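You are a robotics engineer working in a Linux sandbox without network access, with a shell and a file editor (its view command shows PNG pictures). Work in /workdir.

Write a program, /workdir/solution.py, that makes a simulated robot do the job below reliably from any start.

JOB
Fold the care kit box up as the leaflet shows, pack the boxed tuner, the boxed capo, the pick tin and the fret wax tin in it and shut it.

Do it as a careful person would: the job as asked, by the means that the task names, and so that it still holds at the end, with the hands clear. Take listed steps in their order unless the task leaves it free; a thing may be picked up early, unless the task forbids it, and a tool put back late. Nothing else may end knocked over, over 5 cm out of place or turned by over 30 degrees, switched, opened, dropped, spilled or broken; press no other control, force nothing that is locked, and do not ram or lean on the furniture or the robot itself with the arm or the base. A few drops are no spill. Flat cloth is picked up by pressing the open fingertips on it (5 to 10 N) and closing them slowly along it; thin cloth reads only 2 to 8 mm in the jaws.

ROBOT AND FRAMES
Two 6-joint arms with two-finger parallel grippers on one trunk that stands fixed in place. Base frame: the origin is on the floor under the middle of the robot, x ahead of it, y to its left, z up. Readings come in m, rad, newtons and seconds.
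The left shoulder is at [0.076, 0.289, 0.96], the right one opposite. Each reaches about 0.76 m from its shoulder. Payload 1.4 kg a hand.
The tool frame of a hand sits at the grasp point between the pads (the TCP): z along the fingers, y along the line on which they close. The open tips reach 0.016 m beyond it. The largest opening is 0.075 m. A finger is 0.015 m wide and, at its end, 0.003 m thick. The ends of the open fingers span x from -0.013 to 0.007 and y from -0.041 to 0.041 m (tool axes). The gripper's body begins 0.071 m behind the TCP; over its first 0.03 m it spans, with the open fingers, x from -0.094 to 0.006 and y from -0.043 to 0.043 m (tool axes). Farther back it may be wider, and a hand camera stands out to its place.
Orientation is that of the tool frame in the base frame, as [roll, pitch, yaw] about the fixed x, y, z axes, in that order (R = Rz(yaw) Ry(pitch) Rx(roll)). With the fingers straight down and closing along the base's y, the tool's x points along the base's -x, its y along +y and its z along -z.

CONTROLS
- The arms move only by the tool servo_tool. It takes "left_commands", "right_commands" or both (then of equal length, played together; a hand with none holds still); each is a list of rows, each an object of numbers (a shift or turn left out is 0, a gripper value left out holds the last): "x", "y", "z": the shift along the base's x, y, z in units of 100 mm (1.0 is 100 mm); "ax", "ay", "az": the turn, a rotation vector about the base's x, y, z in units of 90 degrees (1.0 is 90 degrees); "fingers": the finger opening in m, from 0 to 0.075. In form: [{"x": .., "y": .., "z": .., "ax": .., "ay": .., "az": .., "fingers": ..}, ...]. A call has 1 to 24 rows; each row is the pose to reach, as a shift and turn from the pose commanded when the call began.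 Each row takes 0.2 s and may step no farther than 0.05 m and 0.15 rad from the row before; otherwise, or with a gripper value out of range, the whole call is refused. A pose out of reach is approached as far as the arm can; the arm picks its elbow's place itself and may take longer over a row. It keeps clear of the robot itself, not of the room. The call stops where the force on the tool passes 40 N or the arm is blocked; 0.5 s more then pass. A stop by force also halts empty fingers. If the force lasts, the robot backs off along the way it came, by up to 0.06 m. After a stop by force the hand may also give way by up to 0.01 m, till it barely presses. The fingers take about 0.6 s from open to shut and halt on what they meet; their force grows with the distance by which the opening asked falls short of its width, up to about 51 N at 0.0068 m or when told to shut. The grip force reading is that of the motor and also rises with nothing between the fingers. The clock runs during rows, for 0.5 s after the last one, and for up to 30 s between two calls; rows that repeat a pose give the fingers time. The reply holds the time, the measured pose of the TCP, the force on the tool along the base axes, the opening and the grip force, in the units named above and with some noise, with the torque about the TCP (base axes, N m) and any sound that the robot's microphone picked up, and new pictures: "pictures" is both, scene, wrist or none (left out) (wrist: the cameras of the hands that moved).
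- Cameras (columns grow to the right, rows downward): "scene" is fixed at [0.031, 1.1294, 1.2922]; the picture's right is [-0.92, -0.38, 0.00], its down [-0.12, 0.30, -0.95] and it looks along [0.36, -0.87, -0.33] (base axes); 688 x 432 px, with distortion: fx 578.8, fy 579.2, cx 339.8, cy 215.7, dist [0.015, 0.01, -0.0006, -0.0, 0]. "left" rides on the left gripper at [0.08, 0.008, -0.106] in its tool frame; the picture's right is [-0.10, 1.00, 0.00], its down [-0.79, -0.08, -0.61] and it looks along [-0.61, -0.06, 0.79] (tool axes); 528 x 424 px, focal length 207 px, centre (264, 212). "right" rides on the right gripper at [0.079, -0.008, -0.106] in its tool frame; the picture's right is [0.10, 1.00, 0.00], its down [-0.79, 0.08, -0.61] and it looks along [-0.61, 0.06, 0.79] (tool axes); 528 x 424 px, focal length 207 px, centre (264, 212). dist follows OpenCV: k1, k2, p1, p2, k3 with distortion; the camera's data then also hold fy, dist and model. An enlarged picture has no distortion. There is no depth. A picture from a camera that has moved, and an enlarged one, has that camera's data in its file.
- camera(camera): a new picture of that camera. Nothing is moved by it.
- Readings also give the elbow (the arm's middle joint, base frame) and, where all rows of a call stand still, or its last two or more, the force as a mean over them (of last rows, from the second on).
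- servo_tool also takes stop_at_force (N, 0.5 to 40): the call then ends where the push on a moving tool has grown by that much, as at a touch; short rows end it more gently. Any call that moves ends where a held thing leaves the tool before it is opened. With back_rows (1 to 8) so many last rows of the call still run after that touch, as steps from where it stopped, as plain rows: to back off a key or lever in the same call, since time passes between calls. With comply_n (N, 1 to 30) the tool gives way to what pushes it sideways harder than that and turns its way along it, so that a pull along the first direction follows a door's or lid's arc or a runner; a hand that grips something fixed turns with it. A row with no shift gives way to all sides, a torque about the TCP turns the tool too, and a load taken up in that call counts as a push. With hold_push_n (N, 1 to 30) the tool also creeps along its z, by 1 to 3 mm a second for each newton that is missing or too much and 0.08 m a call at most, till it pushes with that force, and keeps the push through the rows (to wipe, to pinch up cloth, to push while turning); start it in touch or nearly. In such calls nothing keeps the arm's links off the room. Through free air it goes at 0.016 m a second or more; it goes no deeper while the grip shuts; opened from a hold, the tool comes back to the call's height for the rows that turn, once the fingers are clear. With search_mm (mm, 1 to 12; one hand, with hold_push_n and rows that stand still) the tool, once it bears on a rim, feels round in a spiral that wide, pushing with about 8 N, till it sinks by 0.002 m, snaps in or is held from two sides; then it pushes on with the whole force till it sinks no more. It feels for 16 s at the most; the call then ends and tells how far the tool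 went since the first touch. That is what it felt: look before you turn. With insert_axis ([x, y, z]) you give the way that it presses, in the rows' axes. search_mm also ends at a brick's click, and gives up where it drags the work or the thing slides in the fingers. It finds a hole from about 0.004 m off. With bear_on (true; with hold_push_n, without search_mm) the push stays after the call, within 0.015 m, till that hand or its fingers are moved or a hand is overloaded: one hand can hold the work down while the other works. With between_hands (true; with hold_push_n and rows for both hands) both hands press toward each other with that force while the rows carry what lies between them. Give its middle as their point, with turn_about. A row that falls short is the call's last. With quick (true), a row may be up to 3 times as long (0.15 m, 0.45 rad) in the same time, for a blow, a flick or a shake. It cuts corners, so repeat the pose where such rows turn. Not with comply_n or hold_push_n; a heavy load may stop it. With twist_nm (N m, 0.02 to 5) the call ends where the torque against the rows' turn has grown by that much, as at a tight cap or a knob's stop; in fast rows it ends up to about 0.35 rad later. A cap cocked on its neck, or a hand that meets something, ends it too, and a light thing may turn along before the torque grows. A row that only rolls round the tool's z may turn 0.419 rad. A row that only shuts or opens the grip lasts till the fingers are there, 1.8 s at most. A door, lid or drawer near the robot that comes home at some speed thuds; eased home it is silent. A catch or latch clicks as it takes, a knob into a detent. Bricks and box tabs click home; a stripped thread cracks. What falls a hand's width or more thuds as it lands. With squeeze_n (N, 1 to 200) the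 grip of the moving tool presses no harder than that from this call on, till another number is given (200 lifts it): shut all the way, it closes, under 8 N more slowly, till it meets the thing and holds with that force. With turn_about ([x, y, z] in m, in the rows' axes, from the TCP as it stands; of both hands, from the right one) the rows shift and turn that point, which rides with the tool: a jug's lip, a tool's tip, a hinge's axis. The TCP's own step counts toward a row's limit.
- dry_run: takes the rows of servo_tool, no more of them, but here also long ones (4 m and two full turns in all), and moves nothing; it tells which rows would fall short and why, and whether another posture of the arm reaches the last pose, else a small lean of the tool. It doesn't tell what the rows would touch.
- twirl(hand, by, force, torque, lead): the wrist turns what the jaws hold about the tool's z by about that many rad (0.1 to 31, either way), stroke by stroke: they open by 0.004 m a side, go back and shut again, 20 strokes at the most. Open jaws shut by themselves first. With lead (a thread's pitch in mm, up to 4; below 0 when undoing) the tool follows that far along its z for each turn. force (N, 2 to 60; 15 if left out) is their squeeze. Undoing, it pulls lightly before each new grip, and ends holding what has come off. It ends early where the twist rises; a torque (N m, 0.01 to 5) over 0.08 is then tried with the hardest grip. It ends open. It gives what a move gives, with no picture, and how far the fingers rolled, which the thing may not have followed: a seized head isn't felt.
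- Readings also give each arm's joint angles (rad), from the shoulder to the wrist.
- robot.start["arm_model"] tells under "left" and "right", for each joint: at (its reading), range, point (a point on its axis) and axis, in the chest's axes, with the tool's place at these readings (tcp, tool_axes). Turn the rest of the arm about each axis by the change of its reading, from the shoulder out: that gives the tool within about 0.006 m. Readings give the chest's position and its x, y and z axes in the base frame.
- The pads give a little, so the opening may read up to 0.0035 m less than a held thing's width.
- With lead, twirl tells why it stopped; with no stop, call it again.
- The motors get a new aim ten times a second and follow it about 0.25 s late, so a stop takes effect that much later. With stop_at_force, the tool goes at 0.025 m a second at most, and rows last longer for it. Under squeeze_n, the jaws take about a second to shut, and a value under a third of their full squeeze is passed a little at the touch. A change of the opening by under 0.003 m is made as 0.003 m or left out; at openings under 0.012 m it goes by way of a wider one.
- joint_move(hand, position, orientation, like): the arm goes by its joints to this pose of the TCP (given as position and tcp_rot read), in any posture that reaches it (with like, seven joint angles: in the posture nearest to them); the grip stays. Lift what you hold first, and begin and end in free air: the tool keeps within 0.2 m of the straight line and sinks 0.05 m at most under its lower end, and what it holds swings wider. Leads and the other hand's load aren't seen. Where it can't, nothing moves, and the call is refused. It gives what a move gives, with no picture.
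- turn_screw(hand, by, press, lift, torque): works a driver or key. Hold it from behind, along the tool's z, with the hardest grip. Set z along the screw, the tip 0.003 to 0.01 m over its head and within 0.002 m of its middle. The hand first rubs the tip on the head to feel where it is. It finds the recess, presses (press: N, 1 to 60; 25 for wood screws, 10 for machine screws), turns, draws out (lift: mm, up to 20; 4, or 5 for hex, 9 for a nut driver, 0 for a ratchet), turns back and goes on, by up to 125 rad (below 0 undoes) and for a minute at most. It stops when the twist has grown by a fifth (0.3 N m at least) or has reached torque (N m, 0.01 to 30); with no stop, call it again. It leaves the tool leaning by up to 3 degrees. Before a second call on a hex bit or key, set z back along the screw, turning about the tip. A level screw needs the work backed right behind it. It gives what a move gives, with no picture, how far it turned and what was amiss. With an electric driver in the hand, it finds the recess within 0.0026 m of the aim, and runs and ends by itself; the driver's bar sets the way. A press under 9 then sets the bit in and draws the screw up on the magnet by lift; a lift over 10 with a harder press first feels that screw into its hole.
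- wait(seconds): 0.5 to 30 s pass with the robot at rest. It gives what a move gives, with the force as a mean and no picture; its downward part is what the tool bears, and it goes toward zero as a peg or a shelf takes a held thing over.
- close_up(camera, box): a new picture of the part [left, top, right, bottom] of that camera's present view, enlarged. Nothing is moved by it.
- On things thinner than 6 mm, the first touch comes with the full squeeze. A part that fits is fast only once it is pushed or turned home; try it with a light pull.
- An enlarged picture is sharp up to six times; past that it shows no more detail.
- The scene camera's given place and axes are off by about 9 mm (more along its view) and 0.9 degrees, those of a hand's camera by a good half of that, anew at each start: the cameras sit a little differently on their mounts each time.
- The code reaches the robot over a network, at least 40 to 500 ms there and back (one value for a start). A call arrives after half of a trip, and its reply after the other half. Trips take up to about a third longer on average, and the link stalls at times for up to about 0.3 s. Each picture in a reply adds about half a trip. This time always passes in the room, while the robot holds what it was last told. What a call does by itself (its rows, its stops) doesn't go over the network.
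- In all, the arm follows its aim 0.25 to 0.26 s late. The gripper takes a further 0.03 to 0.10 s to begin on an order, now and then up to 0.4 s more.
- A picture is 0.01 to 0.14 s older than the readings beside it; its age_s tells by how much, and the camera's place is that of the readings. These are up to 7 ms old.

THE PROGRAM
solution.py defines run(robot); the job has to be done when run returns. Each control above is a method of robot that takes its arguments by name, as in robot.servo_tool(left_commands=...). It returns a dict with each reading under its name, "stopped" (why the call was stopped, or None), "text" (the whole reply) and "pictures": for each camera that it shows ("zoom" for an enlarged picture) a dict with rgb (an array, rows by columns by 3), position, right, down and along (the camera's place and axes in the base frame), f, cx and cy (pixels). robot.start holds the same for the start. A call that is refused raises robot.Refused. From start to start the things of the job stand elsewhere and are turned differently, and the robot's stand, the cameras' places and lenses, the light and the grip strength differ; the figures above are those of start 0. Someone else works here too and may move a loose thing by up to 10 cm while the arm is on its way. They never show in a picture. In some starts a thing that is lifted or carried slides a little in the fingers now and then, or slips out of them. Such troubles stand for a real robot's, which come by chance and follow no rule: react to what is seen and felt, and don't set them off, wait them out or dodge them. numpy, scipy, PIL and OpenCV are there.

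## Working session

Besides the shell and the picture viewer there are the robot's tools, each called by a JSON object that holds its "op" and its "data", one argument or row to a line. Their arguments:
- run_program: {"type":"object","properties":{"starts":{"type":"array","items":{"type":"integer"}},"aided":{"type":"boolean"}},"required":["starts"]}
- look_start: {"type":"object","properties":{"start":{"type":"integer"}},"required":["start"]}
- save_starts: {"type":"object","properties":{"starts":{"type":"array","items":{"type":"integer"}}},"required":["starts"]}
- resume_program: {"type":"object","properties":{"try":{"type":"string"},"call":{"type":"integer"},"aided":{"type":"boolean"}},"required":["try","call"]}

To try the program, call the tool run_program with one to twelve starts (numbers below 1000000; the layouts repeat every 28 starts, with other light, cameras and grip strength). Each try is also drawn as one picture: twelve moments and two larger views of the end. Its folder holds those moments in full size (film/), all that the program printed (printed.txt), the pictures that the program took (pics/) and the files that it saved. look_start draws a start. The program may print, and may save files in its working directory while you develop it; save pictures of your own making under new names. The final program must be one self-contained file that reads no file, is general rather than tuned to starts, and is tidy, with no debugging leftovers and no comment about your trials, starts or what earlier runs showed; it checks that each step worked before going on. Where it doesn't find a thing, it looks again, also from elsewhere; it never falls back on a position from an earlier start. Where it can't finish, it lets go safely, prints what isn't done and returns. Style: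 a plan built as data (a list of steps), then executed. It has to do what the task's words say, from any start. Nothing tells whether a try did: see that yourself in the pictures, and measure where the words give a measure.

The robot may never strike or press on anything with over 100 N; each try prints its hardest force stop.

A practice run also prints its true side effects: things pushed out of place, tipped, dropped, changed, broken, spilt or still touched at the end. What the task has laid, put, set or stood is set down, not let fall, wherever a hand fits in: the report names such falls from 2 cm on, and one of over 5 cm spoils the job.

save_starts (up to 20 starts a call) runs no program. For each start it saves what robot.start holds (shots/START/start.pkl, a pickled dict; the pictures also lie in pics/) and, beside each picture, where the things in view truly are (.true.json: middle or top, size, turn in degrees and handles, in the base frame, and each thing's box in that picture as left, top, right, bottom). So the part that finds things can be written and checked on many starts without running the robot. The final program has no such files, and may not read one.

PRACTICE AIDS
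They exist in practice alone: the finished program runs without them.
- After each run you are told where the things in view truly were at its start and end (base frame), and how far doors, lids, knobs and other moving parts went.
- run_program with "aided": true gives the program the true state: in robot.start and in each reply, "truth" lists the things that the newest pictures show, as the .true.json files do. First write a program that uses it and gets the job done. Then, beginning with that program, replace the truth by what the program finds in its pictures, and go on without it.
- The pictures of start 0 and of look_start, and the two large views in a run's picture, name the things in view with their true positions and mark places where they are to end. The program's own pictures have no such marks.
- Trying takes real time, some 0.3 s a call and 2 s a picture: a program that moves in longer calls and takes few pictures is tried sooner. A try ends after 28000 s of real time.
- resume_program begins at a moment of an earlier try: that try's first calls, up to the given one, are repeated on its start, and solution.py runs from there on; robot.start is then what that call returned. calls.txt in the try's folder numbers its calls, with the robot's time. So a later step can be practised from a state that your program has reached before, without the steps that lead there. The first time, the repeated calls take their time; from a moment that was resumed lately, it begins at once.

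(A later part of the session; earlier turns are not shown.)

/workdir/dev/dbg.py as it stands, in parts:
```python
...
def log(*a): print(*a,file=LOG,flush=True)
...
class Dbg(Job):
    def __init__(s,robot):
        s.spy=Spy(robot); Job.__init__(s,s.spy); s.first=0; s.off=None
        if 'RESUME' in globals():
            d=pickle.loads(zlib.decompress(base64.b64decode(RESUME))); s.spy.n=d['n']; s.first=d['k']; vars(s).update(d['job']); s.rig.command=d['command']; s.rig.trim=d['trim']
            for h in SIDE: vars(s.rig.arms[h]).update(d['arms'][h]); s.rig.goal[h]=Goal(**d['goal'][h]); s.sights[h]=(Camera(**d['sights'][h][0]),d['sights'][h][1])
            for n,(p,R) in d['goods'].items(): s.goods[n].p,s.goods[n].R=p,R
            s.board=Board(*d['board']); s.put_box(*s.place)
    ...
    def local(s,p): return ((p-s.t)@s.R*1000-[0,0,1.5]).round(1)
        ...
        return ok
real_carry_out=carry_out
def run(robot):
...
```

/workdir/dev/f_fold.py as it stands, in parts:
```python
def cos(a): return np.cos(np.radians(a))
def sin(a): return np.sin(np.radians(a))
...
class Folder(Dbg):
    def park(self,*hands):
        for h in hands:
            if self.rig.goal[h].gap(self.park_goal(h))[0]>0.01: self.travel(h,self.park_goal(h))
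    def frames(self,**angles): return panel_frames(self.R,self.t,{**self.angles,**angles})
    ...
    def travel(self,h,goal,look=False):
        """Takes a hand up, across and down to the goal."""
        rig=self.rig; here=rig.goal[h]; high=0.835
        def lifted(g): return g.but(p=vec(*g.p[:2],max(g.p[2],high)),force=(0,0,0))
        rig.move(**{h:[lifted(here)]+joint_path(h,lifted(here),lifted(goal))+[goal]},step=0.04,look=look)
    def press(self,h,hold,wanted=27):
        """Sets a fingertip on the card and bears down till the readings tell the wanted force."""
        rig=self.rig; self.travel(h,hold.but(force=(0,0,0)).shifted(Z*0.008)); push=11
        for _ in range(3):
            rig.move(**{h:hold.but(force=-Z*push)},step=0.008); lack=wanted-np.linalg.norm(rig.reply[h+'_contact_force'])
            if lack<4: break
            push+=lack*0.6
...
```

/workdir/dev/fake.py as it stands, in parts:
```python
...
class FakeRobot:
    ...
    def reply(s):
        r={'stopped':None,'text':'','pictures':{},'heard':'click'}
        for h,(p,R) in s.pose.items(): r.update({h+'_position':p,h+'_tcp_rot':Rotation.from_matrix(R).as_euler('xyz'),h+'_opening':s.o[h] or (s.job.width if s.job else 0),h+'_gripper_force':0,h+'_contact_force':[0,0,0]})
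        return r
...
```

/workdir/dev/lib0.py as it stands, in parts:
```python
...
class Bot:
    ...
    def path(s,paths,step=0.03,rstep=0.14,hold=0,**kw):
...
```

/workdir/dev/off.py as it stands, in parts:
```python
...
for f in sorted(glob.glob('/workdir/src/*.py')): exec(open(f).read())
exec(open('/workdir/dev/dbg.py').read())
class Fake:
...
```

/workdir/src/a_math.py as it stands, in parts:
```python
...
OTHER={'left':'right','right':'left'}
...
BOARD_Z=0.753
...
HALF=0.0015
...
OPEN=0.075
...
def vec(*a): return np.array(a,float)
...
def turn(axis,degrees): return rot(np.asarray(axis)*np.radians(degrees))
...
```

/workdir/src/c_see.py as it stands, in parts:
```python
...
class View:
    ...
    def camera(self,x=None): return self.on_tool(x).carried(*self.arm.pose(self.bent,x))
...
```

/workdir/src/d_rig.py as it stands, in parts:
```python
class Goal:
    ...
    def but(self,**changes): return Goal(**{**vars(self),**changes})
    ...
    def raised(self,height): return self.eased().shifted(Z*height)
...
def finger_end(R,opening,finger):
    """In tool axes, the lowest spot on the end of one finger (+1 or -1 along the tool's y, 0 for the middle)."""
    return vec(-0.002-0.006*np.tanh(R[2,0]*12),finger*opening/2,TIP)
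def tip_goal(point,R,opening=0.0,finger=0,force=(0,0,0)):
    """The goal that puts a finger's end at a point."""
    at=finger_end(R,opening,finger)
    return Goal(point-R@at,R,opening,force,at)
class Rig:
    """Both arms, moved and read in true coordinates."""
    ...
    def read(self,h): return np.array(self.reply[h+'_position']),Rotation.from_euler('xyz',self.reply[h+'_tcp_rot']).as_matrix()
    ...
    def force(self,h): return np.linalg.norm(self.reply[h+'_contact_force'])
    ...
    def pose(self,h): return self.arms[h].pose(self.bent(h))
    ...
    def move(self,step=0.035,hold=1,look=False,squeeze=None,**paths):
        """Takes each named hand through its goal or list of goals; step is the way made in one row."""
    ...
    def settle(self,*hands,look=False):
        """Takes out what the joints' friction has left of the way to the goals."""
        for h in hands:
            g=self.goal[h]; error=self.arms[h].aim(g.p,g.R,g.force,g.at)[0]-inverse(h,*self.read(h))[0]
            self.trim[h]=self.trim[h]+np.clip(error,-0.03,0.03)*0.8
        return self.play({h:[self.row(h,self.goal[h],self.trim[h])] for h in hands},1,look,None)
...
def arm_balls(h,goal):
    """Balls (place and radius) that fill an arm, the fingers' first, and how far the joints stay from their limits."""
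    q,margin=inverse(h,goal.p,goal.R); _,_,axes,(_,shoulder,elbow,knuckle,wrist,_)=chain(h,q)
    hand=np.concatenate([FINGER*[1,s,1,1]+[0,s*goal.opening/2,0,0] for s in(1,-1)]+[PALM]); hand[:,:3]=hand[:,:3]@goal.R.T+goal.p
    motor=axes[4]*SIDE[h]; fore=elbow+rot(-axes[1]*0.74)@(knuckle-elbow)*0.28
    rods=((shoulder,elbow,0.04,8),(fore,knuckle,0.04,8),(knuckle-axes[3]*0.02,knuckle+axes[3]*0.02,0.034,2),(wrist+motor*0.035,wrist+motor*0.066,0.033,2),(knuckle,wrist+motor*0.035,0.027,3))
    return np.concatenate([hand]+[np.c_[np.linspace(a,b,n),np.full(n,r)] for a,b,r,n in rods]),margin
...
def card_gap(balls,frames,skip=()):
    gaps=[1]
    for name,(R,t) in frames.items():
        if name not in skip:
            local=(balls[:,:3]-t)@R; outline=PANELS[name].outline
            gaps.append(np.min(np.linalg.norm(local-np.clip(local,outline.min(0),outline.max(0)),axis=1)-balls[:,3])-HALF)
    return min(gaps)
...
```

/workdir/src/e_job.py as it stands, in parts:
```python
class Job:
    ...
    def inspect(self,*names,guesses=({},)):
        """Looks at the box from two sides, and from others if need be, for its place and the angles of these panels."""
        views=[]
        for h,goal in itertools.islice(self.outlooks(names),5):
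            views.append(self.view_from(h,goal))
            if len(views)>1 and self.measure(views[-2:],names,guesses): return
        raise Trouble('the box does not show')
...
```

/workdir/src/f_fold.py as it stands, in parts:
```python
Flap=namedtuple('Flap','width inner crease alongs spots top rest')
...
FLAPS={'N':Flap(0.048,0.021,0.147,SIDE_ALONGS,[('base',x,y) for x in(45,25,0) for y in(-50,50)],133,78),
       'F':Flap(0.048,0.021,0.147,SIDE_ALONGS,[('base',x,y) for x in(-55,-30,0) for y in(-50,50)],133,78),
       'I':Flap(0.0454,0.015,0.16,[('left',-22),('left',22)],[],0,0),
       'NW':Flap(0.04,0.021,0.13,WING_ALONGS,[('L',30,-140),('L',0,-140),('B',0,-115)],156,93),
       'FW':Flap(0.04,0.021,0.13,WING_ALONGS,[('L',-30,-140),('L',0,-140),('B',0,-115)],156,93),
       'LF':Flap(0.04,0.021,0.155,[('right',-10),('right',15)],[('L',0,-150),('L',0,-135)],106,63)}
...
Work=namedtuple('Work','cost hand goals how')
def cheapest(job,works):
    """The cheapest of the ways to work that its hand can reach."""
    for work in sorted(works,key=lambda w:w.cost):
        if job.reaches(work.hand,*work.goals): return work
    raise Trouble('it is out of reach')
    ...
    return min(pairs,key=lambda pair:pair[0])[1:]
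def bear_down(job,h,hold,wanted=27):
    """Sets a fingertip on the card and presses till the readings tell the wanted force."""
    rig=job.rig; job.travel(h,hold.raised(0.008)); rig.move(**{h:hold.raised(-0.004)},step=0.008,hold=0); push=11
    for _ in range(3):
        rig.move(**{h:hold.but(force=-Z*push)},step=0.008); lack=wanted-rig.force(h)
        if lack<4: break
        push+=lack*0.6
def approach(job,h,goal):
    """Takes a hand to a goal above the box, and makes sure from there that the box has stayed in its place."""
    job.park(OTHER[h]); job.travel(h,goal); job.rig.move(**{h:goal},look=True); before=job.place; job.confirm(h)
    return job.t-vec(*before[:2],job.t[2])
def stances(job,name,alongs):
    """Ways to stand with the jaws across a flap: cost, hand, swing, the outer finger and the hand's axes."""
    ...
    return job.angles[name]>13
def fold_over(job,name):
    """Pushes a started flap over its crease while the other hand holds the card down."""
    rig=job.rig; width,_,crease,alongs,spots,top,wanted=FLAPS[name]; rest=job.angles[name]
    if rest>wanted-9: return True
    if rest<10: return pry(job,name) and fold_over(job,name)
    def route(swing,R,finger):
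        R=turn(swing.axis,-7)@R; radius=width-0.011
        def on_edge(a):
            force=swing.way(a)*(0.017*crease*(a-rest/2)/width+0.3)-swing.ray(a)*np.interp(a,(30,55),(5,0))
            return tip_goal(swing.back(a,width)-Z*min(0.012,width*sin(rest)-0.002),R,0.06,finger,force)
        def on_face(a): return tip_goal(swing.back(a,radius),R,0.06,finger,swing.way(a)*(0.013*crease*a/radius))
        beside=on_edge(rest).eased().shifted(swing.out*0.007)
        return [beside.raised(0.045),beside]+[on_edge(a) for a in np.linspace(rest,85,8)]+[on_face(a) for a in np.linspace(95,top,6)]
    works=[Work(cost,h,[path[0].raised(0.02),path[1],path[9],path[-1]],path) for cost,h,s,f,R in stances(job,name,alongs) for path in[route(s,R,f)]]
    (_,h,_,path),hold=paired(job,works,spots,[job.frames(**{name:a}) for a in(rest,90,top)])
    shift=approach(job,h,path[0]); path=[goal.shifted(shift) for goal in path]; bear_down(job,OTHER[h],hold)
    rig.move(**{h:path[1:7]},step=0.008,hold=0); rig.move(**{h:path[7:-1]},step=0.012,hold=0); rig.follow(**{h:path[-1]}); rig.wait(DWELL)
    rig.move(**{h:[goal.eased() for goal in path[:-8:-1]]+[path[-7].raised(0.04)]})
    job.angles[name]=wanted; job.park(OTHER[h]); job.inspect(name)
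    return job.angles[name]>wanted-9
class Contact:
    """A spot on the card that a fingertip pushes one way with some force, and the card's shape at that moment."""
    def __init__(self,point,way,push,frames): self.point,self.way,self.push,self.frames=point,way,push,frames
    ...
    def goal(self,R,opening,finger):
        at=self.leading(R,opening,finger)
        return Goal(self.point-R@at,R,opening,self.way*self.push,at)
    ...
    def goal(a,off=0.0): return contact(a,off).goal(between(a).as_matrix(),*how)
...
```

{"op": "run_program", "data": {
  "starts": [1,2,4,6],
  "aided": true
}}

```text
start 1: the program ran to its end; ended at 398 s after 166 calls; force stops 2, the hardest at 44 N; side effects: none; picture: runs/075_start1/film.png
truly, at the start (base frame, m): care kit box middle [0.377, 0.125, 0.754], turned -176.0 degrees; boxed tuner middle [0.451, 0.469, 0.764], turned 40.0 degrees; care kit box inside top [0.378, 0.123, 0.756], turned -176.0 degrees; boxed capo middle [0.269, 0.436, 0.762], turned -69.0 degrees; pick tin middle [0.527, -0.251, 0.761], turned -15.0 degrees; fret wax tin middle [0.404, -0.301, 0.762], turned -74.0 degrees; care kit box right front ear middle [0.26, 0.22, 0.754], turned to -0.0 degrees (shut 90.0, open 0.0); care kit box wall top middle [0.369, 0.253, 0.754], turned to -0.0 degrees (shut 90.0, open 0.0); care kit box front wall middle [0.371, 0.225, 0.754], turned to -0.0 degrees (shut 90.0, open 0.0); care kit box inner wall middle [0.367, 0.28, 0.754], turned to 0.0 degrees (shut 90.0, open 0.0); care kit box right side middle [0.267, 0.117, 0.754], turned to 0.0 degrees (shut 90.0, open 0.0); care kit box left front ear middle [0.481, 0.235, 0.754], turned to -0.0 degrees (shut 90.0, open 0.0);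 packing board middle [0.381, 0.078, 0.746], turned -86.0 degrees; care kit box left side middle [0.488, 0.132, 0.754], turned to 0.0 degrees (shut 90.0, open 0.0); care kit box right back ear middle [0.274, 0.017, 0.754], turned to 0.0 degrees (shut 90.0, open 0.0); care kit box back wall middle [0.384, 0.024, 0.754], turned to -0.0 degrees (shut 90.0, open 0.0)
truly, at the end (base frame, m): care kit box middle [0.388, 0.046, 0.755], turned -175.0 degrees; boxed tuner middle [0.451, 0.469, 0.764], turned 40.0 degrees; care kit box inside top [0.388, 0.044, 0.756], turned -175.0 degrees; boxed capo middle [0.269, 0.436, 0.762], turned -69.0 degrees; pick tin middle [0.479, -0.356, 0.748], turned -15.0 degrees; fret wax tin middle [0.398, -0.356, 0.749], turned -91.0 degrees; care kit box lid flap middle [0.412, -0.238, 0.763], turned to 24.4 degrees (shut 90.0, open 0.0); care kit box inner wall middle [0.375, 0.199, 0.763], turned to 17.7 degrees (shut 90.0, open 0.0); care kit box wall top middle [0.377, 0.174, 0.755], turned to 1.4 degrees (shut 90.0, open 0.0); care kit box right lid wing middle [0.305, -0.161, 0.758], turned to 10.9 degrees (shut 90.0, open 0.0); teal t-shirt middle [0.558, -0.58, 0.772], its own corners (two of the hem, then the upper outer ends) [[0.479, -0.585, 0.741], [0.551, -0.576, 0.741], [0.608, -0.679, 0.741], [0.503, -0.504, 0.741]], the middle of its top edge [0.642, -0.603, 0.745], 20% lying open; care kit box lid middle [0.405, -0.15, 0.755], turned to 0.0 degrees (shut 90.0, open 0.0); care kit box front wall middle [0.379, 0.146, 0.755], turned to 0.1 degrees (shut 90.0, open 0.0); care kit box right front ear middle [0.271, 0.139, 0.764], turned to 0.1 degrees (shut 90.0, open 0.0); yellow plug middle [0.335, 0.713, 0.747], turned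 168.0 degrees; blue plug middle [0.365, 0.713, 0.747], turned 31.0 degrees
truly, parts that move: care kit box right front ear turns from 90 (shut) to 0 (open) degrees: -0 at the start, -0 to 0.1 on the way, 0.1 at the end; care kit box wall top turns from 90 (shut) to 0 (open) degrees: -0 at the start, -0 to 7.9 on the way, 1.4 at the end; care kit box front wall turns from 90 (shut) to 0 (open) degrees: -0 at the start, -0.4 to 0.1 on the way, 0.1 at the end; care kit box inner wall turns from 90 (shut) to 0 (open) degrees: 0 at the start, -0.2 to 40.2 on the way, 17.7 at the end; care kit box right side turns from 90 (shut) to 0 (open) degrees: 0 at the start, 0 to 50.6 on the way, 24.4 at the end; care kit box left front ear turns from 90 (shut) to 0 (open) degrees: -0 at the start, -0 to 2.1 on the way, 1.3 at the end; care kit box left side turns from 90 (shut) to 0 (open) degrees: 0 at the start, -0.2 to 0.1 on the way, -0.1 at the end; care kit box right back ear turns from 90 (shut) to 0 (open) degrees: 0 at the start, 0 to 0.1 on the way, 0.1 at the end
x: stopped in row 2 (left hand): the force on the tool passed its limit at 40 N (the readings are from after the stop); the commanded pose is now the measured one
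x: stopped in row 8 (left hand): the force on the tool passed its limit at 44 N (the readings are from after the stop); the commanded pose is now the measured one
FAILED 9 x
steps 9 calls 162 228s ['slide the blank out x2', 'x x2', 'x x2']

start 2: the program ran to its end; ended at 388 s after 164 calls; force stops 0; side effects: none; picture: runs/075_start2/film.png
truly, at the start (base frame, m): care kit box middle [0.434, -0.042, 0.754], turned -179.0 degrees; boxed tuner middle [0.517, 0.292, 0.764], turned -43.0 degrees; care kit box inside top [0.435, -0.044, 0.756], turned -179.0 degrees; boxed capo middle [0.418, 0.317, 0.758], turned -43.0 degrees; pick tin middle [0.567, -0.355, 0.761], turned 9.0 degrees; fret wax tin middle [0.496, -0.499, 0.755], turned 2.0 degrees; care kit box right back ear middle [0.325, -0.143, 0.754], turned to 0.0 degrees (shut 90.0, open 0.0); care kit box right lid wing middle [0.336, -0.242, 0.754], turned to 0.0 degrees (shut 90.0, open 0.0); care kit box back wall middle [0.435, -0.143, 0.754], turned to -0.0 degrees (shut 90.0, open 0.0); care kit box lid middle [0.436, -0.238, 0.754], turned to 0.0 degrees (shut 90.0, open 0.0); packing board middle [0.435, -0.089, 0.746], turned -89.0 degrees; care kit box right side middle [0.324, -0.043, 0.754], turned to 0.0 degrees (shut 90.0, open 0.0); care kit box right front ear middle [0.323, 0.059, 0.754], turned to -0.0 degrees (shut 90.0, open 0.0); care kit box lid flap middle [0.437, -0.329, 0.754], turned to 0.0 degrees (shut 90.0, open 0.0); care kit box left lid wing middle [0.537, -0.24, 0.754], turned to 0.0 degrees (shut 90.0, open 0.0); care kit box left back ear middle [0.546, -0.141, 0.754], turned to 0.0 degrees (shut 90.0, open 0.0)
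truly, at the end (base frame, m): care kit box middle [0.39, 0.029, 0.755], turned -178.0 degrees; boxed tuner middle [0.314, 0.357, 0.751], turned -1.0 degrees; care kit box inside top [0.39, 0.028, 0.756], turned -178.0 degrees; boxed capo middle [0.418, 0.318, 0.758], turned -43.0 degrees; pick tin middle [0.433, -0.435, 0.761], turned -111.0 degrees; fret wax tin middle [0.496, -0.499, 0.755], turned 2.0 degrees; care kit box lid flap middle [0.398, -0.256, 0.763], turned to 25.1 degrees (shut 90.0, open 0.0); care kit box inner wall middle [0.385, 0.183, 0.762], turned to 17.9 degrees (shut 90.0, open 0.0); care kit box right lid wing middle [0.297, -0.173, 0.762], turned to 25.3 degrees (shut 90.0, open 0.0); care kit box wall top middle [0.386, 0.158, 0.755], turned to 0.1 degrees (shut 90.0, open 0.0); care kit box lid middle [0.395, -0.167, 0.754], turned to 0.1 degrees (shut 90.0, open 0.0); care kit box right front ear middle [0.278, 0.129, 0.762], turned to 0.0 degrees (shut 90.0, open 0.0); care kit box front wall middle [0.387, 0.13, 0.755], turned to 0.2 degrees (shut 90.0, open 0.0); care kit box left lid wing middle [0.496, -0.167, 0.757], turned to 7.9 degrees (shut 90.0, open 0.0); care kit box left front ear middle [0.496, 0.135, 0.763], turned to 0.1 degrees (shut 90.0, open 0.0); care kit box right back ear middle [0.284, -0.074, 0.762], turned to 0.1 degrees (shut 90.0, open 0.0)
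truly, parts that move: care kit box right back ear turns from 90 (shut) to 0 (open) degrees: 0 at the start, 0 to 0.1 on the way, 0.1 at the end; care kit box right lid wing turns from 90 (shut) to 0 (open) degrees: 0 at the start, 0 to 51.3 on the way, 25.3 at the end; care kit box back wall turns from 90 (shut) to 0 (open) degrees: -0 at the start, -0.2 to 0.1 on the way, -0.1 at the end; care kit box lid turns from 90 (shut) to 0 (open) degrees: 0 at the start, 0 to 0.1 on the way, 0.1 at the end; care kit box right side turns from 90 (shut) to 0 (open) degrees: 0 at the start, 0 to 41.7 on the way, 18.6 at the end; care kit box right front ear turns from 90 (shut) to 0 (open) degrees: -0 at the start, -0 to 0.1 on the way, 0 at the end; care kit box lid flap turns from 90 (shut) to 0 (open) degrees: 0 at the start, 0 to 54.6 on the way, 25.1 at the end; care kit box left lid wing turns from 90 (shut) to 0 (open) degrees: 0 at the start, 0 to 7.9 on the way, 7.9 at the end
steps 11 calls 159 222s []

start 4: the program ran to its end; ended at 397 s after 173 calls; force stops 2, the hardest at 46 N; side effects: none; picture: runs/075_start4/film.png
truly, at the start (base frame, m): care kit box middle [0.508, 0.005, 0.754], turned -179.0 degrees; boxed tuner middle [0.541, 0.225, 0.764], turned 91.0 degrees; care kit box inside top [0.508, 0.003, 0.756], turned -179.0 degrees; boxed capo middle [0.375, 0.206, 0.762], turned -156.0 degrees; pick tin middle [0.473, -0.445, 0.757], turned -27.0 degrees; fret wax tin middle [0.572, -0.45, 0.756], turned 114.0 degrees; care kit box right lid wing middle [0.41, -0.196, 0.754], turned to 0.0 degrees (shut 90.0, open 0.0); care kit box right back ear middle [0.399, -0.097, 0.754], turned to 0.0 degrees (shut 90.0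, open 0.0); care kit box right front ear middle [0.397, 0.106, 0.754], turned to -0.0 degrees (shut 90.0, open 0.0); care kit box right side middle [0.398, 0.004, 0.754], turned to 0.0 degrees (shut 90.0, open 0.0); care kit box lid middle [0.51, -0.192, 0.754], turned to 0.0 degrees (shut 90.0, open 0.0); care kit box back wall middle [0.509, -0.096, 0.754], turned to -0.0 degrees (shut 90.0, open 0.0); care kit box lid flap middle [0.511, -0.282, 0.754], turned to 0.0 degrees (shut 90.0, open 0.0); packing board middle [0.509, -0.042, 0.746], turned -89.0 degrees; care kit box front wall middle [0.507, 0.106, 0.754], turned to -0.0 degrees (shut 90.0, open 0.0); care kit box wall top middle [0.507, 0.133, 0.754], turned to 0.0 degrees (shut 90.0, open 0.0)
truly, at the end (base frame, m): care kit box middle [0.419, 0.028, 0.755], turned -179.0 degrees; care kit box inside top [0.419, 0.026, 0.756], turned -179.0 degrees; boxed capo middle [0.39, -0.493, 0.749], turned 149.0 degrees; pick tin middle [0.473, -0.445, 0.757], turned -27.0 degrees; fret wax tin middle [0.572, -0.451, 0.756], turned 115.0 degrees; care kit box lid flap middle [0.425, -0.258, 0.763], turned to 24.3 degrees (shut 90.0, open 0.0); care kit box inner wall middle [0.415, 0.182, 0.76], turned to 12.9 degrees (shut 90.0, open 0.0); care kit box right lid wing middle [0.324, -0.174, 0.761], turned to 21.0 degrees (shut 90.0, open 0.0); care kit box lid middle [0.423, -0.169, 0.755], turned to 0.0 degrees (shut 90.0, open 0.0); care kit box wall top middle [0.416, 0.156, 0.755], turned to 0.9 degrees (shut 90.0, open 0.0); care kit box right front ear middle [0.307, 0.128, 0.762], turned to 0.1 degrees (shut 90.0, open 0.0); care kit box front wall middle [0.417, 0.128, 0.755], turned to 0.1 degrees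 (shut 90.0, open 0.0); care kit box left lid wing middle [0.523, -0.169, 0.755], turned to 0.2 degrees (shut 90.0, open 0.0); care kit box left front ear middle [0.527, 0.132, 0.755], turned to 1.3 degrees (shut 90.0, open 0.0); care kit box right back ear middle [0.312, -0.075, 0.762], turned to 0.1 degrees (shut 90.0, open 0.0); care kit box back wall middle [0.421, -0.073, 0.755], turned to -0.0 degrees (shut 90.0, open 0.0)
truly, parts that move: care kit box right lid wing turns from 90 (shut) to 0 (open) degrees: 0 at the start, 0 to 45.1 on the way, 21 at the end; care kit box right back ear turns from 90 (shut) to 0 (open) degrees: 0 at the start, 0 to 0.1 on the way, 0.1 at the end; care kit box right front ear turns from 90 (shut) to 0 (open) degrees: -0 at the start, -0 to 0.1 on the way, 0.1 at the end; care kit box right side turns from 90 (shut) to 0 (open) degrees: 0 at the start, 0 to 39.8 on the way, 17.5 at the end; care kit box lid turns from 90 (shut) to 0 (open) degrees: 0 at the start, 0 to 0.1 on the way, 0 at the end; care kit box back wall turns from 90 (shut) to 0 (open) degrees: -0 at the start, -0.2 to 0.1 on the way, -0 at the end; care kit box lid flap turns from 90 (shut) to 0 (open) degrees: 0 at the start, 0 to 51.8 on the way, 24.3 at the end; care kit box front wall turns from 90 (shut) to 0 (open) degrees: -0 at the start, -0.3 to 0.1 on the way, 0.1 at the end
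x: stopped in row 8 (left hand): the force on the tool passed its limit at 44 N (the readings are from after the stop); the commanded pose is now the measured one
x: stopped in row 8 (left hand): the force on the tool passed its limit at 46 N (the readings are from after the stop); the commanded pose is now the measured one
FAILED 9 x
steps 9 calls 169 240s ['x x2', 'x x2']

start 6: the program ran to its end; ended at 361 s after 159 calls; force stops 2, the hardest at 42 N; side effects: none; picture: runs/075_start6/film.png
truly, at the start (base frame, m): care kit box middle [0.482, 0.173, 0.754], turned -180.0 degrees; boxed tuner middle [0.607, 0.393, 0.764], turned 104.0 degrees; care kit box inside top [0.482, 0.171, 0.756], turned -180.0 degrees; boxed capo middle [0.357, 0.394, 0.762], turned 31.0 degrees; pick tin middle [0.365, -0.225, 0.761], turned -85.0 degrees; fret wax tin middle [0.614, -0.212, 0.762], turned -57.0 degrees; care kit box right lid wing middle [0.384, -0.027, 0.754], turned to 0.0 degrees (shut 90.0, open 0.0); care kit box right back ear middle [0.373, 0.072, 0.754], turned to 0.0 degrees (shut 90.0, open 0.0); care kit box right front ear middle [0.371, 0.274, 0.754], turned to -0.0 degrees (shut 90.0, open 0.0); care kit box right side middle [0.372, 0.172, 0.754], turned to 0.0 degrees (shut 90.0, open 0.0); care kit box lid middle [0.484, -0.024, 0.754], turned to 0.0 degrees (shut 90.0, open 0.0); care kit box lid flap middle [0.485, -0.115, 0.754], turned to 0.0 degrees (shut 90.0, open 0.0); care kit box back wall middle [0.483, 0.072, 0.754], turned to -0.0 degrees (shut 90.0, open 0.0); care kit box front wall middle [0.482, 0.273, 0.754], turned to -0.0 degrees (shut 90.0, open 0.0); care kit box wall top middle [0.481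, 0.301, 0.754], turned to -0.0 degrees (shut 90.0, open 0.0); care kit box inner wall middle [0.481, 0.328, 0.754], turned to 0.0 degrees (shut 90.0, open 0.0)
truly, at the end (base frame, m): care kit box middle [0.465, 0.072, 0.754], turned -179.0 degrees; boxed tuner middle [0.475, 0.464, 0.764], turned -150.0 degrees; care kit box inside top [0.465, 0.07, 0.756], turned -179.0 degrees; boxed capo middle [0.357, 0.469, 0.762], turned 30.0 degrees; pick tin middle [0.435, -0.328, 0.748], turned -100.0 degrees; fret wax tin middle [0.356, -0.327, 0.749], turned 47.0 degrees; care kit box inner wall middle [0.462, 0.226, 0.762], turned to 20.5 degrees (shut 90.0, open 0.0); care kit box lid flap middle [0.469, -0.215, 0.755], turned to 0.4 degrees (shut 90.0, open 0.0); care kit box right front ear middle [0.352, 0.172, 0.755], turned to 0.1 degrees (shut 90.0, open 0.0); care kit box wall top middle [0.462, 0.2, 0.755], turned to -1.3 degrees (shut 90.0, open 0.0); care kit box right lid wing middle [0.369, -0.129, 0.761], turned to 20.9 degrees (shut 90.0, open 0.0); care kit box front wall middle [0.463, 0.173, 0.755], turned to 0.2 degrees (shut 90.0, open 0.0); care kit box lid middle [0.468, -0.124, 0.755], turned to -0.0 degrees (shut 90.0, open 0.0); teal t-shirt middle [0.658, -0.53, 0.772], its own corners (two of the hem, then the upper outer ends) [[0.579, -0.535, 0.741], [0.651, -0.526, 0.741], [0.708, -0.629, 0.741], [0.603, -0.454, 0.741]], the middle of its top edge [0.742, -0.553, 0.745], 20% lying open; packing board middle [0.483, 0.126, 0.746], turned -90.0 degrees; care kit box left front ear middle [0.573, 0.176, 0.755], turned to 0.0 degrees (shut 90.0, open 0.0)
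truly, parts that move: care kit box right lid wing turns from 90 (shut) to 0 (open) degrees: 0 at the start, 0 to 20.9 on the way, 20.9 at the end; care kit box right back ear turns from 90 (shut) to 0 (open) degrees: 0 at the start, 0 to 0.2 on the way, 0.2 at the end; care kit box right front ear turns from 90 (shut) to 0 (open) degrees: -0 at the start, -0 to 0.1 on the way, 0.1 at the end; care kit box right side turns from 90 (shut) to 0 (open) degrees: 0 at the start, 0 to 0.2 on the way, 0.2 at the end; care kit box lid turns from 90 (shut) to 0 (open) degrees: 0 at the start, -0.1 to 0.1 on the way, -0 at the end; care kit box lid flap turns from 90 (shut) to 0 (open) degrees: 0 at the start, 0 to 0.4 on the way, 0.4 at the end; care kit box back wall turns from 90 (shut) to 0 (open) degrees: -0 at the start, -0 to 0.1 on the way, 0 at the end; care kit box front wall turns from 90 (shut) to 0 (open) degrees: -0 at the start, -0.3 to 0.2 on the way, 0.2 at the end
x: stopped in row 3 (left hand): the force on the tool passed its limit at 41 N (the readings are from after the stop); the commanded pose is now the measured one
x: stopped in row 8 (left hand): the force on the tool passed its limit at 42 N (the readings are from after the stop); the commanded pose is now the measured one
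FAILED 6 x
steps 6 calls 155 206s ['slide the blank out x2', 'x x2']
```

```bash
cd /workdir && ./lg 075 | grep -v "^[0-9]* x" | grep -v spot
```

```text
== 075_start1
0 find the blank call 0 0s
  19 measure True [0, 0, 0] [382.0, 122.0, 4.0] 
1 find the goods call 19 37s
2 clear the way call 25 45s
3 slide the blank out call 52 75s
  67 measure True [-1, -1, 0] [392.0, 56.0, 5.0] 
  82 measure True [-1, 1, 0] [399.0, 43.0, 4.0] 
PRY I S14 N30 t39 r5 l1 lean0 down in13 o68 g0 F30 grip in13 o62 g8 F29 top in4 o47 g12 F27 max=39 rest=18
PRY NW S14 N30 t33 r5 r-1 lean0 down in20 o72 g0 F25 grip in19 o60 g10 F25 top in17 o45 g0 F25 max=11 rest=11
PRY N S14 N30 t33 r5 l-1 lean0 down in15 o74 g0 F33 grip in12 o65 g12 F31 top in12 o51 g0 F31 max=6 rest=6
PRY N S18 N30 t33 r5 l-1 lean0 down in15 o74 g0 F31 grip in12 o64 g15 F30 top in5 o51 g5 F28 max=50 rest=24
PRY LF S22 N32 t33 r5 r-1 lean0 down in22 o72 g0 F30 grip in20 o62 g17 F30 top in13 o47 g6 F24 max=50 rest=24
8 slide the blank home call 140 199s
  TROUBLE 147 Trouble('stopped in row 2 (left hand): the force on the tool passed its limit at 40 N (the readings are from after the stop); the comman
  156 measure True [-2, -1, 0] F=-1/0 [390.0, 41.0, 5.0] 
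  TROUBLE 162 Trouble('stopped in row 8 (left hand): the force on the tool passed its limit at 44 N (the readings are from after the stop); the comman
== 075_start2
0 find the blank call 0 0s
  20 measure True [0, 0, 0] [439.0, -40.0, 1.0] 
1 find the goods call 20 37s
2 clear the way call 25 44s
3 slide the blank out call 51 74s
  69 measure True [-1, -1, 0] [414.0, 23.0, 1.0] 
PRY I S18 N30 t39 r5 l1 lean0 down in13 o67 g0 F29 grip in13 o62 g14 F28 top in5 o49 g14 F26 max=41 rest=18
PRY NW S22 N32 t33 r5 r-1 lean0 down in19 o71 g0 F26 grip in17 o57 g25 F26 top in12 o48 g6 F27 max=51 rest=25
PRY N S22 N32 t31 r5 l-1 lean0 down in15 o74 g0 F33 grip in13 o66 g19 F34 top in6 o53 g6 F26 max=42 rest=19
PRY LF S18 N30 t33 r5 r-1 lean0 down in23 o72 g0 F30 grip in21 o62 g15 F31 top in18 o50 g7 F26 max=52 rest=25
8 slide the blank home call 118 164s
  135 measure True [-2, -1, 0] [394.0, 31.0, 1.0] 
PRY F S22 N32 t33 r5 l1 lean12 down in24 o75 g0 F31 grip in22 o67 g20 F33 top in14 o51 g0 F27 max=20 rest=20
PRY FW S14 N30 t33 r5 r1 lean0 down in28 o72 g0 F29 grip in26 o68 g14 F30 top in25 o46 g0 F28 max=8 rest=8
== 075_start4
0 find the blank call 0 0s
  19 measure True [0, 0, 0] [495.0, 7.0, 1.0] 
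1 find the goods call 19 36s
2 clear the way call 25 44s
3 slide the blank out call 56 87s
  73 measure True [-1, -1, 0] [476.0, 28.0, 1.0] 
PRY I S14 N30 t32 r5 l1 lean0 down in14 o67 g0 F31 grip in15 o63 g15 F30 top in14 o45 g0 F28 max=-0 rest=-0
PRY I S22 N32 t32 r5 l1 lean0 down in13 o68 g0 F31 grip in13 o59 g16 F29 top in6 o48 g12 F30 max=32 rest=13
PRY NW S22 N32 t29 r5 r-1 lean0 down in19 o72 g0 F32 grip in17 o60 g17 F31 top in9 o48 g5 F28 max=45 rest=21
PRY N S22 N32 t29 r5 l-1 lean12 down in15 o75 g0 F37 grip in12 o65 g17 F35 top in5 o54 g5 F31 max=40 rest=18
PRY LF S18 N30 t33 r5 r-1 lean0 down in23 o72 g0 F29 grip in23 o63 g15 F29 top in17 o48 g6 F25 max=51 rest=24
8 slide the blank home call 131 184s
  147 measure True [-2, 0, 0] [406.0, 28.0, 1.0] 
  TROUBLE 154 Trouble('stopped in row 8 (left hand): the force on the tool passed its limit at 44 N (the readings are from after the stop); the comman
  163 measure True [0, 0, 0] F=-1/0 [405.0, 29.0, 1.0] 
  TROUBLE 169 Trouble('stopped in row 8 (left hand): the force on the tool passed its limit at 46 N (the readings are from after the stop); the comman
== 075_start6
0 find the blank call 0 0s
  19 measure True [0, 0, 0] [484.0, 172.0, 1.0] 
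1 find the goods call 19 35s
2 clear the way call 25 43s
3 slide the blank out call 80 104s
  95 measure True [-2, -6, 0] [461.0, 86.0, 0.0] 
  110 measure True [-1, 1, 0] [464.0, 77.0, 1.0] 
PRY I S22 N32 t39 r5 l1 lean0 down in13 o67 g0 F32 grip in12 o61 g19 F34 top in1 o45 g11 F30 max=44 rest=20
PRY NW S22 N32 t30 r5 r-1 lean0 down in20 o72 g0 F30 grip in18 o62 g19 F31 top in8 o50 g0 F26 max=21 rest=21
  TROUBLE 140 Trouble('stopped in row 3 (left hand): the force on the tool passed its limit at 41 N (the readings are from after the stop); the comman
  149 measure True [-2, 0, -1] N=2/0 [458.0, 74.0, 2.0] 
  TROUBLE 155 Trouble('stopped in row 8 (left hand): the force on the tool passed its limit at 42 N (the readings are from after the stop); the comman
```

```bash
cd /workdir && python3 - <<'E'
p='src/f_fold.py'; s=open(p).read()
a=s.index("def bear_down"); b=s.index("def approach")
s=s[:a]+'''def press(rig,h,goal,wanted):
    """Touches down on a goal and presses till the readings tell the wanted force; gives the push that this takes."""
    push=wanted/2; rig.move(**{h:[goal.raised(-0.005),goal.but(force=-Z*push)]},step=0.008)
    for _ in range(2):
        if rig.force(h)<wanted-2: push+=(wanted-rig.force(h))*0.75; rig.move(**{h:goal.but(force=-Z*push)},step=0.008)
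    return push
def bear_down(job,h,hold,wanted=27):
    job.travel(h,hold.raised(0.008)); press(job.rig,h,hold,wanted)
'''+s[b:]
a=s.index("def pry"); b=s.index("def fold_over")
s=s[:a]+'''def rock(job,name):
    """Lifts a low flap: one finger bears on the card, the other grips the flap's edge, and the hand rocks."""
    rig=job.rig; width,inner=FLAPS[name][:2]; rest=max(0,job.angles[name]); span=inner+width*cos(rest); wide=min(OPEN,span+0.007)
    def stand(swing,R,finger,tilt,opening,push=0):
        return tip_goal(swing.origin-swing.out*inner+Z*HALF,turn(swing.axis,tilt)@R,opening,-finger,-Z*push)
    def clear(h,goal):
        balls=arm_balls(h,goal)[0]
        return card_gap(balls[balls[:,2]>BOARD_Z+0.03],job.frames())>-0.009
    works=[Work(cost-top*1.5,h,[stand(*how,-2.5,wide).raised(0.06),stand(*how,-2.5,wide),stand(*how,top,span-0.01)],(how,top))
           for cost,h,*how in stances(job,name,FLAPS[name].alongs) for top in vec(27,30,34)+5*(name=='I')]
    _,h,goals,(how,top)=cheapest(job,[work for work in works if all(clear(work.hand,goal) for goal in work.goals)])
    how[0].origin=how[0].origin+approach(job,h,goals[0]); both=finger_end(how[1],0.025,-how[2]); path=[]
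    rig.move(**{h:stand(*how,-2.5,wide).raised(0.004)}); rig.settle(h); push=press(rig,h,stand(*how,-2.5,wide).but(at=both),29)
    rig.move(**{h:stand(*how,-2.5,span,push).but(at=both,opening=span-0.012)},squeeze=22,hold=3)
    for tilt in np.linspace(0,top,6)[1:]:
        rise=(width*sin(rest+3)+inner*sin(tilt))/width; gap=inner*cos(tilt)+width*np.sqrt(max(0,1-rise**2))-0.003
        path.append(stand(*how,tilt,gap,push).but(opening=gap-0.009))
    rig.move(**{h:path},hold=8); free=stand(*how,top,OPEN,push*0.7)
    rig.move(**{h:[free,free,free.raised(0.003),stand(*how,0,OPEN).raised(0.06)]},squeeze=200)
    job.angles[name]=rest/2+20; job.inspect(name)
def pry(job,name):
    """Starts a flat flap on its crease, so that a finger can get at its edge."""
    if job.angles[name]<STARTED: rock(job,name)
    return job.angles[name]>=STARTED
'''+s[b:]
s=s.replace("DWELL=8\n","DWELL=8\nSTARTED=17\n")
s=s.replace("Flap(0.04,0.021,","Flap(0.04,0.025,")
s=s.replace("    if rest<10: return pry(job,name) and fold_over(job,name)\n","    if rest<STARTED-4: return pry(job,name) and fold_over(job,name)\n")
s=s.replace("""job.park(OTHER[h]); job.inspect(name)
    return job.angles[name]>wanted-9""","""job.park(OTHER[h]); job.inspect(name)
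    if job.angles[name]<30: rock(job,name)
    return job.angles[name]>wanted-9""")
open(p,'w').write(s)
p='dev/dbg.py'; s=open(p).read()
s=s.replace("real_carry_out=carry_out","""WATCH=None; real_move=Rig.move
def watched(s,step=0.035,hold=1,look=False,squeeze=None,**paths):
    if not WATCH or step>0.021 or look: return real_move(s,step,hold,look,squeeze,**paths)
    paths={h:g if isinstance(g,list) else [g] for h,g in paths.items()}; n=max(map(len,paths.values())); k=WATCH[1]; job=s.job
    for i in range(0,n,k):
        real_move(s,step,hold*(i+k>=n),False,squeeze,**{h:g[i:i+k] or g[-1:] for h,g in paths.items()})
        for h in paths:
            r=job.spy.camera(camera=h); cv2.imwrite(f'x_{job.spy.n:03d}.jpg',np.asarray(r['pictures'][h]['rgb'])[...,::-1]); T=job.spy.all; g=s.goal[h]; p,R=s.pose(h)
            log('   w',job.spy.n,h[0],*[f"{m}={T[m]['now']:.0f}" for m in WATCH[0].split() if m in T],'want',job.local(g.p+g.R@g.at).round(),'is',job.local(p+R@g.at).round(),np.round(s.reply[h+'_contact_force']),np.round(np.array(T['box']['centre'][:2])*1000))
Rig.move=watched
real_carry_out=carry_out""")
s=s.replace("Job.__init__(s,s.spy);","Job.__init__(s,s.spy); s.rig.job=s;")
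open(p,'w').write(s)
E
./mk "CHEAT=True;STOP=21;WATCH=('NW',2);PLAN[20]=Step('x',fold_over,('NW',),1)" 074 20
```

```text
resume 074_start0 call 419
```

{"op": "resume_program", "data": {
  "try": "074_start0",
  "call": 419,
  "aided": true
}}

```text
start 0: the program ran to its end; ended at 1100 s after 45 calls; force stops 0; side effects: none; picture: runs/076_start0/film.png
truly, at the start (base frame, m): care kit box middle [0.486, 0.025, 0.754], turned 180.0 degrees; boxed tuner middle [0.57, 0.332, 0.764], turned 77.0 degrees; care kit box inside top [0.486, 0.024, 0.756], turned 180.0 degrees; boxed capo middle [0.363, 0.245, 0.762], turned -86.0 degrees; pick tin middle [0.498, -0.367, 0.761], turned -17.0 degrees; fret wax tin middle [0.383, -0.44, 0.749], turned 115.0 degrees; care kit box right front ear middle [0.376, 0.128, 0.754], turned to -0.0 degrees (shut 90.0, open 0.0); care kit box right side middle [0.375, 0.026, 0.754], turned to 0.0 degrees (shut 90.0, open 0.0); care kit box front wall middle [0.486, 0.126, 0.754], turned to -0.0 degrees (shut 90.0, open 0.0); care kit box right lid wing middle [0.385, -0.174, 0.754], turned to 0.0 degrees (shut 90.0, open 0.0); care kit box right back ear middle [0.375, -0.075, 0.754], turned to 0.0 degrees (shut 90.0, open 0.0); care kit box wall top middle [0.486, 0.154, 0.754], turned to -0.0 degrees (shut 90.0, open 0.0); care kit box inner wall middle [0.486, 0.18, 0.754], turned to 0.0 degrees (shut 90.0, open 0.0); packing board middle [0.486, -0.021, 0.746], turned -90.0 degrees; care kit box lid middle [0.486, -0.171, 0.754], turned to 0.0 degrees (shut 90.0, open 0.0); care kit box back wall middle [0.486, -0.075, 0.754], turned to -0.0 degrees (shut 90.0, open 0.0)
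truly, at the end (base frame, m): care kit box middle [0.459, 0.029, 0.755], turned -177.0 degrees; boxed tuner middle [0.57, 0.333, 0.764], turned 77.0 degrees; care kit box inside top [0.459, 0.028, 0.756], turned -177.0 degrees; boxed capo middle [0.358, 0.318, 0.762], turned -1.0 degrees; pick tin middle [0.498, -0.367, 0.761], turned -17.0 degrees; fret wax tin middle [0.383, -0.44, 0.749], turned 115.0 degrees; care kit box lid flap middle [0.473, -0.256, 0.761], turned to 20.8 degrees (shut 90.0, open 0.0); red plug middle [0.325, 0.613, 0.747], turned 13.0 degrees; red plug middle [0.365, 0.613, 0.747], turned 171.0 degrees; yellow plug middle [0.395, 0.613, 0.747], turned 119.0 degrees; yellow plug middle [0.435, 0.613, 0.747], turned 168.0 degrees; care kit box right lid wing middle [0.375, -0.174, 0.768], turned to 48.3 degrees (shut 90.0, open 0.0); blue plug middle [0.465, 0.613, 0.747], turned 31.0 degrees; blue plug middle [0.505, 0.613, 0.747], turned 170.0 degrees; care kit box lid middle [0.469, -0.167, 0.754], turned to 0.0 degrees (shut 90.0, open 0.0); green plug middle [0.535, 0.613, 0.747], turned 130.0 degrees
truly, parts that move: care kit box right front ear turns from 90 (shut) to 0 (open) degrees: -0 at the start, -0 to -0 on the way, -0 at the end; care kit box right side turns from 90 (shut) to 0 (open) degrees: 0 at the start, 0 to 89.6 on the way, 89.5 at the end; care kit box front wall turns from 90 (shut) to 0 (open) degrees: -0 at the start, -0 to -0 on the way, -0 at the end; care kit box right lid wing turns from 90 (shut) to 0 (open) degrees: 0 at the start, 0 to 96 on the way, 48.3 at the end; care kit box right back ear turns from 90 (shut) to 0 (open) degrees: 0 at the start, 0 to 84.6 on the way, 84.5 at the end; care kit box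 wall top turns from 90 (shut) to 0 (open) degrees: -0 at the start, -0 to 79.7 on the way, 79.5 at the end; care kit box inner wall turns from 90 (shut) to 0 (open) degrees: 0 at the start, 0 to 99.3 on the way, 99.3 at the end; care kit box lid turns from 90 (shut) to 0 (open) degrees: 0 at the start, 0 to 0.2 on the way, 0 at the end
FAILED 20 x
steps 20 calls 453 44s []
```

```bash
cd /workdir && ./lg 076
```

```text
== 076_start0
20 x call 419 0s
   w 424 l NW=19 want [  30. -140.   -0.] is [  31. -143.    2.] [-5.  6. 19.] [461.  30.]
   w 426 l NW=19 want [  30. -140.   -0.] is [  30. -142.    1.] [-3.  4. 25.] [461.  30.]
   w 428 r NW=19 want [-121. -215.   -1.] is [-116. -215.    2.] [-6. -0.  2.] [461.  30.]
   w 430 r NW=29 want [-115. -215.   11.] is [-112. -215.    9.] [-2.  0. -5.] [462.  30.]
   w 432 r NW=40 want [-106. -215.   20.] is [-108. -217.   18.] [-3.  0. -5.] [461.  29.]
   w 434 r NW=54 want [ -94. -215.   26.] is [-102. -218.   26.] [-8. -1.  1.] [461.  28.]
   w 436 r NW=66 want [ -82. -215.   28.] is [ -96. -218.   29.] [-10.  -1.   4.] [461.  28.]
   w 438 r NW=91 want [ -70. -215.   24.] is [ -79. -217.   25.] [-10.   0.   5.] [461.  28.]
   w 440 r NW=96 want [ -60. -215.   17.] is [ -77. -218.   15.] [-11.  -1.   6.] [461.  28.]
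  453 measure True [0, 0, 0] T=73/80 NW=46/48 [458.0, 29.0, 3.0] WRONG
   w 455 l NW=48 want [-95. 397. 175.] is [-96. 397. 174.] [2. 1. 1.] [459.  29.]
   w 457 l NW=48 want [-95. 397. 195.] is [-96. 396. 191.] [-0.  0. -2.] [459.  29.]
   w 459 r NW=48 want [ -90. -167.  101.] is [ -90. -167.  101.] [-1. -1.  0.] [459.  29.]
   w 461 r NW=48 want [ -90. -167.  121.] is [ -90. -166.  119.] [ 0. -1. -3.] [459.  29.]
```

```bash
cd /workdir && sed -n 144,156p dev/f_fold.py; grep -h "fold_over('[NF]W'" runs/06[0-8]*/solution.py runs/05*/solution.py | sort | uniq -c | sort -rn | head -5 | cut -c1-250; awk '/^20 /,/ 453 measure/' runs/076*/log.txt | grep '#' | sed -n 5,20p | cut -c1-120
```

```text
        works=[(cost,h,[r[0].shifted(Z*0.03),r[1],r[9],r[-1]],(r,f)) for cost,h,s,f,R in self.stances(name,alongs) for r in[route(s,R,f)]]
        h,hold,(path,finger)=self.pair(works,spots,[self.frames(**{name:a}) for a in(rest,90,top)])
        print(name,h,finger,'hold',self.local(hold.p),np.degrees(rotvec(hold.R@DOWN)).round())
        self.travel(h,path[0]); self.press(OTHER[h],hold)
        rig.move(**{h:path[1:7]},step=0.008,hold=0,look=True); self.say('mid',h,name,finger)
        rig.move(**{h:path[7:]},step=0.012,hold=0,look=True); self.say('top',h,name,finger)
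        rig.robot.wait(seconds=dwell)
        rig.move(**{h:path[:-7:-1]+[path[-7].but(force=(0,0,0)).shifted(Z*0.04)]},look=True); self.say('free',h,name,finger)
        self.cheat(); print(self.track(h),self.t)
        self.park(OTHER[h])
    def slide(self,t,yaw):
        """Slides the flat blank to a new place under a fingertip of each hand."""
        rig=self.rig; R=turn(Z,yaw); paths={}
    # 425 servo l2 [480, -102, 771] F[-3, 4, 25] o0  
    # 427 servo r8 [373, -181, 780] F[-6, 0, 2] o60  
    # 429 servo r2 [376, -181, 787] F[-2, 0, -5] o60  
    # 431 servo r3 [382, -182, 796] F[-3, 0, -5] o60  
    # 433 servo r2 [390, -182, 803] F[-8, -1, 1] o60  
    # 435 servo r2 [398, -183, 805] F[-10, -1, 4] o60  
    # 437 servo r2 [414, -182, 802] F[-10, 0, 5] o60  
    # 439 servo r2 [417, -182, 791] F[-11, -1, 6] o60  
    # 441 servo r2 [415, -183, 783] F[-9, 0, 5] o60  
    # 442 servo r2 [417, -185, 784] F[-10, 0, 2] o60  
    # 443 servo r2 [418, -183, 784] F[-8, -2, 1] o60  
    # 444 servo r2 [419, -184, 785] F[-9, -2, 0] o61  
    # 445 wait  
    # 446 servo r10 [403, -179, 843] F[0, 0, -3] o60  
    # 447 servo l24 [341, 428, 946] F[3, 2, 0] o75  
    # 448 servo l1 [341, 428, 946] F[1, 1, 1] o75  
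```

```bash
cd /workdir && grep -l "NW" runs/0[3-6]*/printed.txt | tail -8; for f in $(grep -l "top.*NW\|NW.*top" runs/0[3-6]*/printed.txt | tail -3); do echo $f; grep -h "[NF]W" $f | cut -c1-200 | head -14; done; grep -h "'NW'" $(dirname $f)/solution.py | cut -c1-260 | tail -4
```

```text
runs/061_start10/printed.txt
runs/062_start10/printed.txt
runs/063_start10/printed.txt
runs/064_start10/printed.txt
runs/065_start10/printed.txt
runs/066_start10/printed.txt
runs/067_start10/printed.txt
runs/068_start10/printed.txt
runs/060_start10/printed.txt
NW right 1 [ 0.  0. 83.]
221 grip: tip[ -65.6 -216.1   -1.9] F[-5  3 28] o56 g2 NW=1 box(394,32,-8)
222 tilt 0.054: tip[ -66.7 -216.5    0.4] F[-1  3 24] o53 g12 NW=29 box(394,32,-8)
223 up: tip[ -99.9 -216.1   60.4] F[ 2  0 -1] o74 g0 NW=8 box(394,32,-8)
NW right 1 [ 0.  0. 83.]
227 grip: tip[ -64.9 -216.4   -1.4] F[-3  4 26] o56 g5 NW=8 box(394,31,-8)
228 tilt 0.050: tip[ -68.2 -217.3    1.4] F[ 2  3 24] o49 g7 NW=49 box(395,31,-8)
229 up: tip[-102.5 -215.4   58.9] F[3 2 0] o75 g0 NW=20 box(395,31,-8)
NW right -1 hold [  28.3 -135.8   15.8] [-16. -19.  -7.]
235 mid: tip[-107.8 -217.7   18.2] F[-3  1 -6] o60 g2 NW=47 box(394,30,-7)
236 top: tip[ -53.1 -217.5    3.4] F[-2  2  6] o60 g0 NW=168 box(394,30,-7)
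238 free: tip[ -83.9 -217.2   64.1] F[ 0  1 -3] o60 g0 NW=101 box(395,29,-7)
FW right 1 [ -0.  -0. -96.]
243 grip: tip[  59.5 -217.1   -2.2] F[ 5 -1 28] o62 g17 FW=1 box(396,29,-7)
runs/064_start10/printed.txt
NW right 1 [ 0.  0. 83.]
221 grip: tip[ -65.2 -216.7   -1.6] F[-5  4 27] o56 g2 NW=1 box(394,32,-8)
222 tilt 0.054: tip[ -69.3 -216.8    0.5] F[ 1  3 22] o50 g9 NW=28 box(394,32,-8)
223 up: tip[-100.6 -216.2   60.6] F[2 1 0] o75 g0 NW=8 box(394,32,-8)
NW right 1 [ 0.  0. 83.]
227 grip: tip[ -64.5 -216.1   -0.8] F[-3  4 24] o56 g5 NW=9 box(394,32,-8)
228 tilt 0.050: tip[ -71.2 -217.5    2.1] F[ 2  4 20] o46 g2 NW=49 box(395,31,-8)
229 up: tip[-102.2 -215.9   58.8] F[3 2 0] o74 g0 NW=21 box(394,31,-8)
NW right -1 hold [  28.3 -135.8   15.8] [-16. -19.  -7.]
235 mid: tip[-107.5 -216.4   17.2] F[-3  2 -6] o60 g2 NW=47 box(395,31,-8)
236 top: tip[ -55.1 -218.3   10.4] F[-6  2  5] o60 g1 NW=152 box(394,30,-7)
238 free: tip[ -84.8 -217.2   64.2] F[ 1 -1 -2] o60 g0 NW=91 box(395,28,-7)
FW right 1 [ -0.  -0. -96.]
243 grip: tip[  59.4 -217.1   -2.3] F[ 5 -2 27] o62 g17 FW=1 box(396,29,-7)
SHORT={'care kit box':'box','right front ear':'NF','left front ear':'FF','right back ear':'NB','left back ear':'FB','right side':'N','left side':'F','front wall':'W','wall top':'T','inner wall':'I','back wall':'B','lid':'L','lid flap':'LF','right lid wing':'NW
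        works=[(abs(lean+10)+(name=='FW')*3,h,[pinch(name,f,lean,0,0.03).shifted(Z*0.05),pinch(name,f,lean,0,0.03),pinch(name,f,lean,top,0.03)],(name,f,lean)) for name in('NW','FW') for f in(1,-1) for lean in(-10,-20,0)]
    for name,crease,alongs,spots,end in(('NW',0.13,[('right',-215),('left',-200)],[('L',30,-140),('L',0,-140),('B',0,-115)],154),('FW',0.13,[('right',-215),('left',-200)],[('L',-30,-140),('L',0,-140),('B',0,-115)],154),('LF',0.155,[('right',-10),('right',15)],
```

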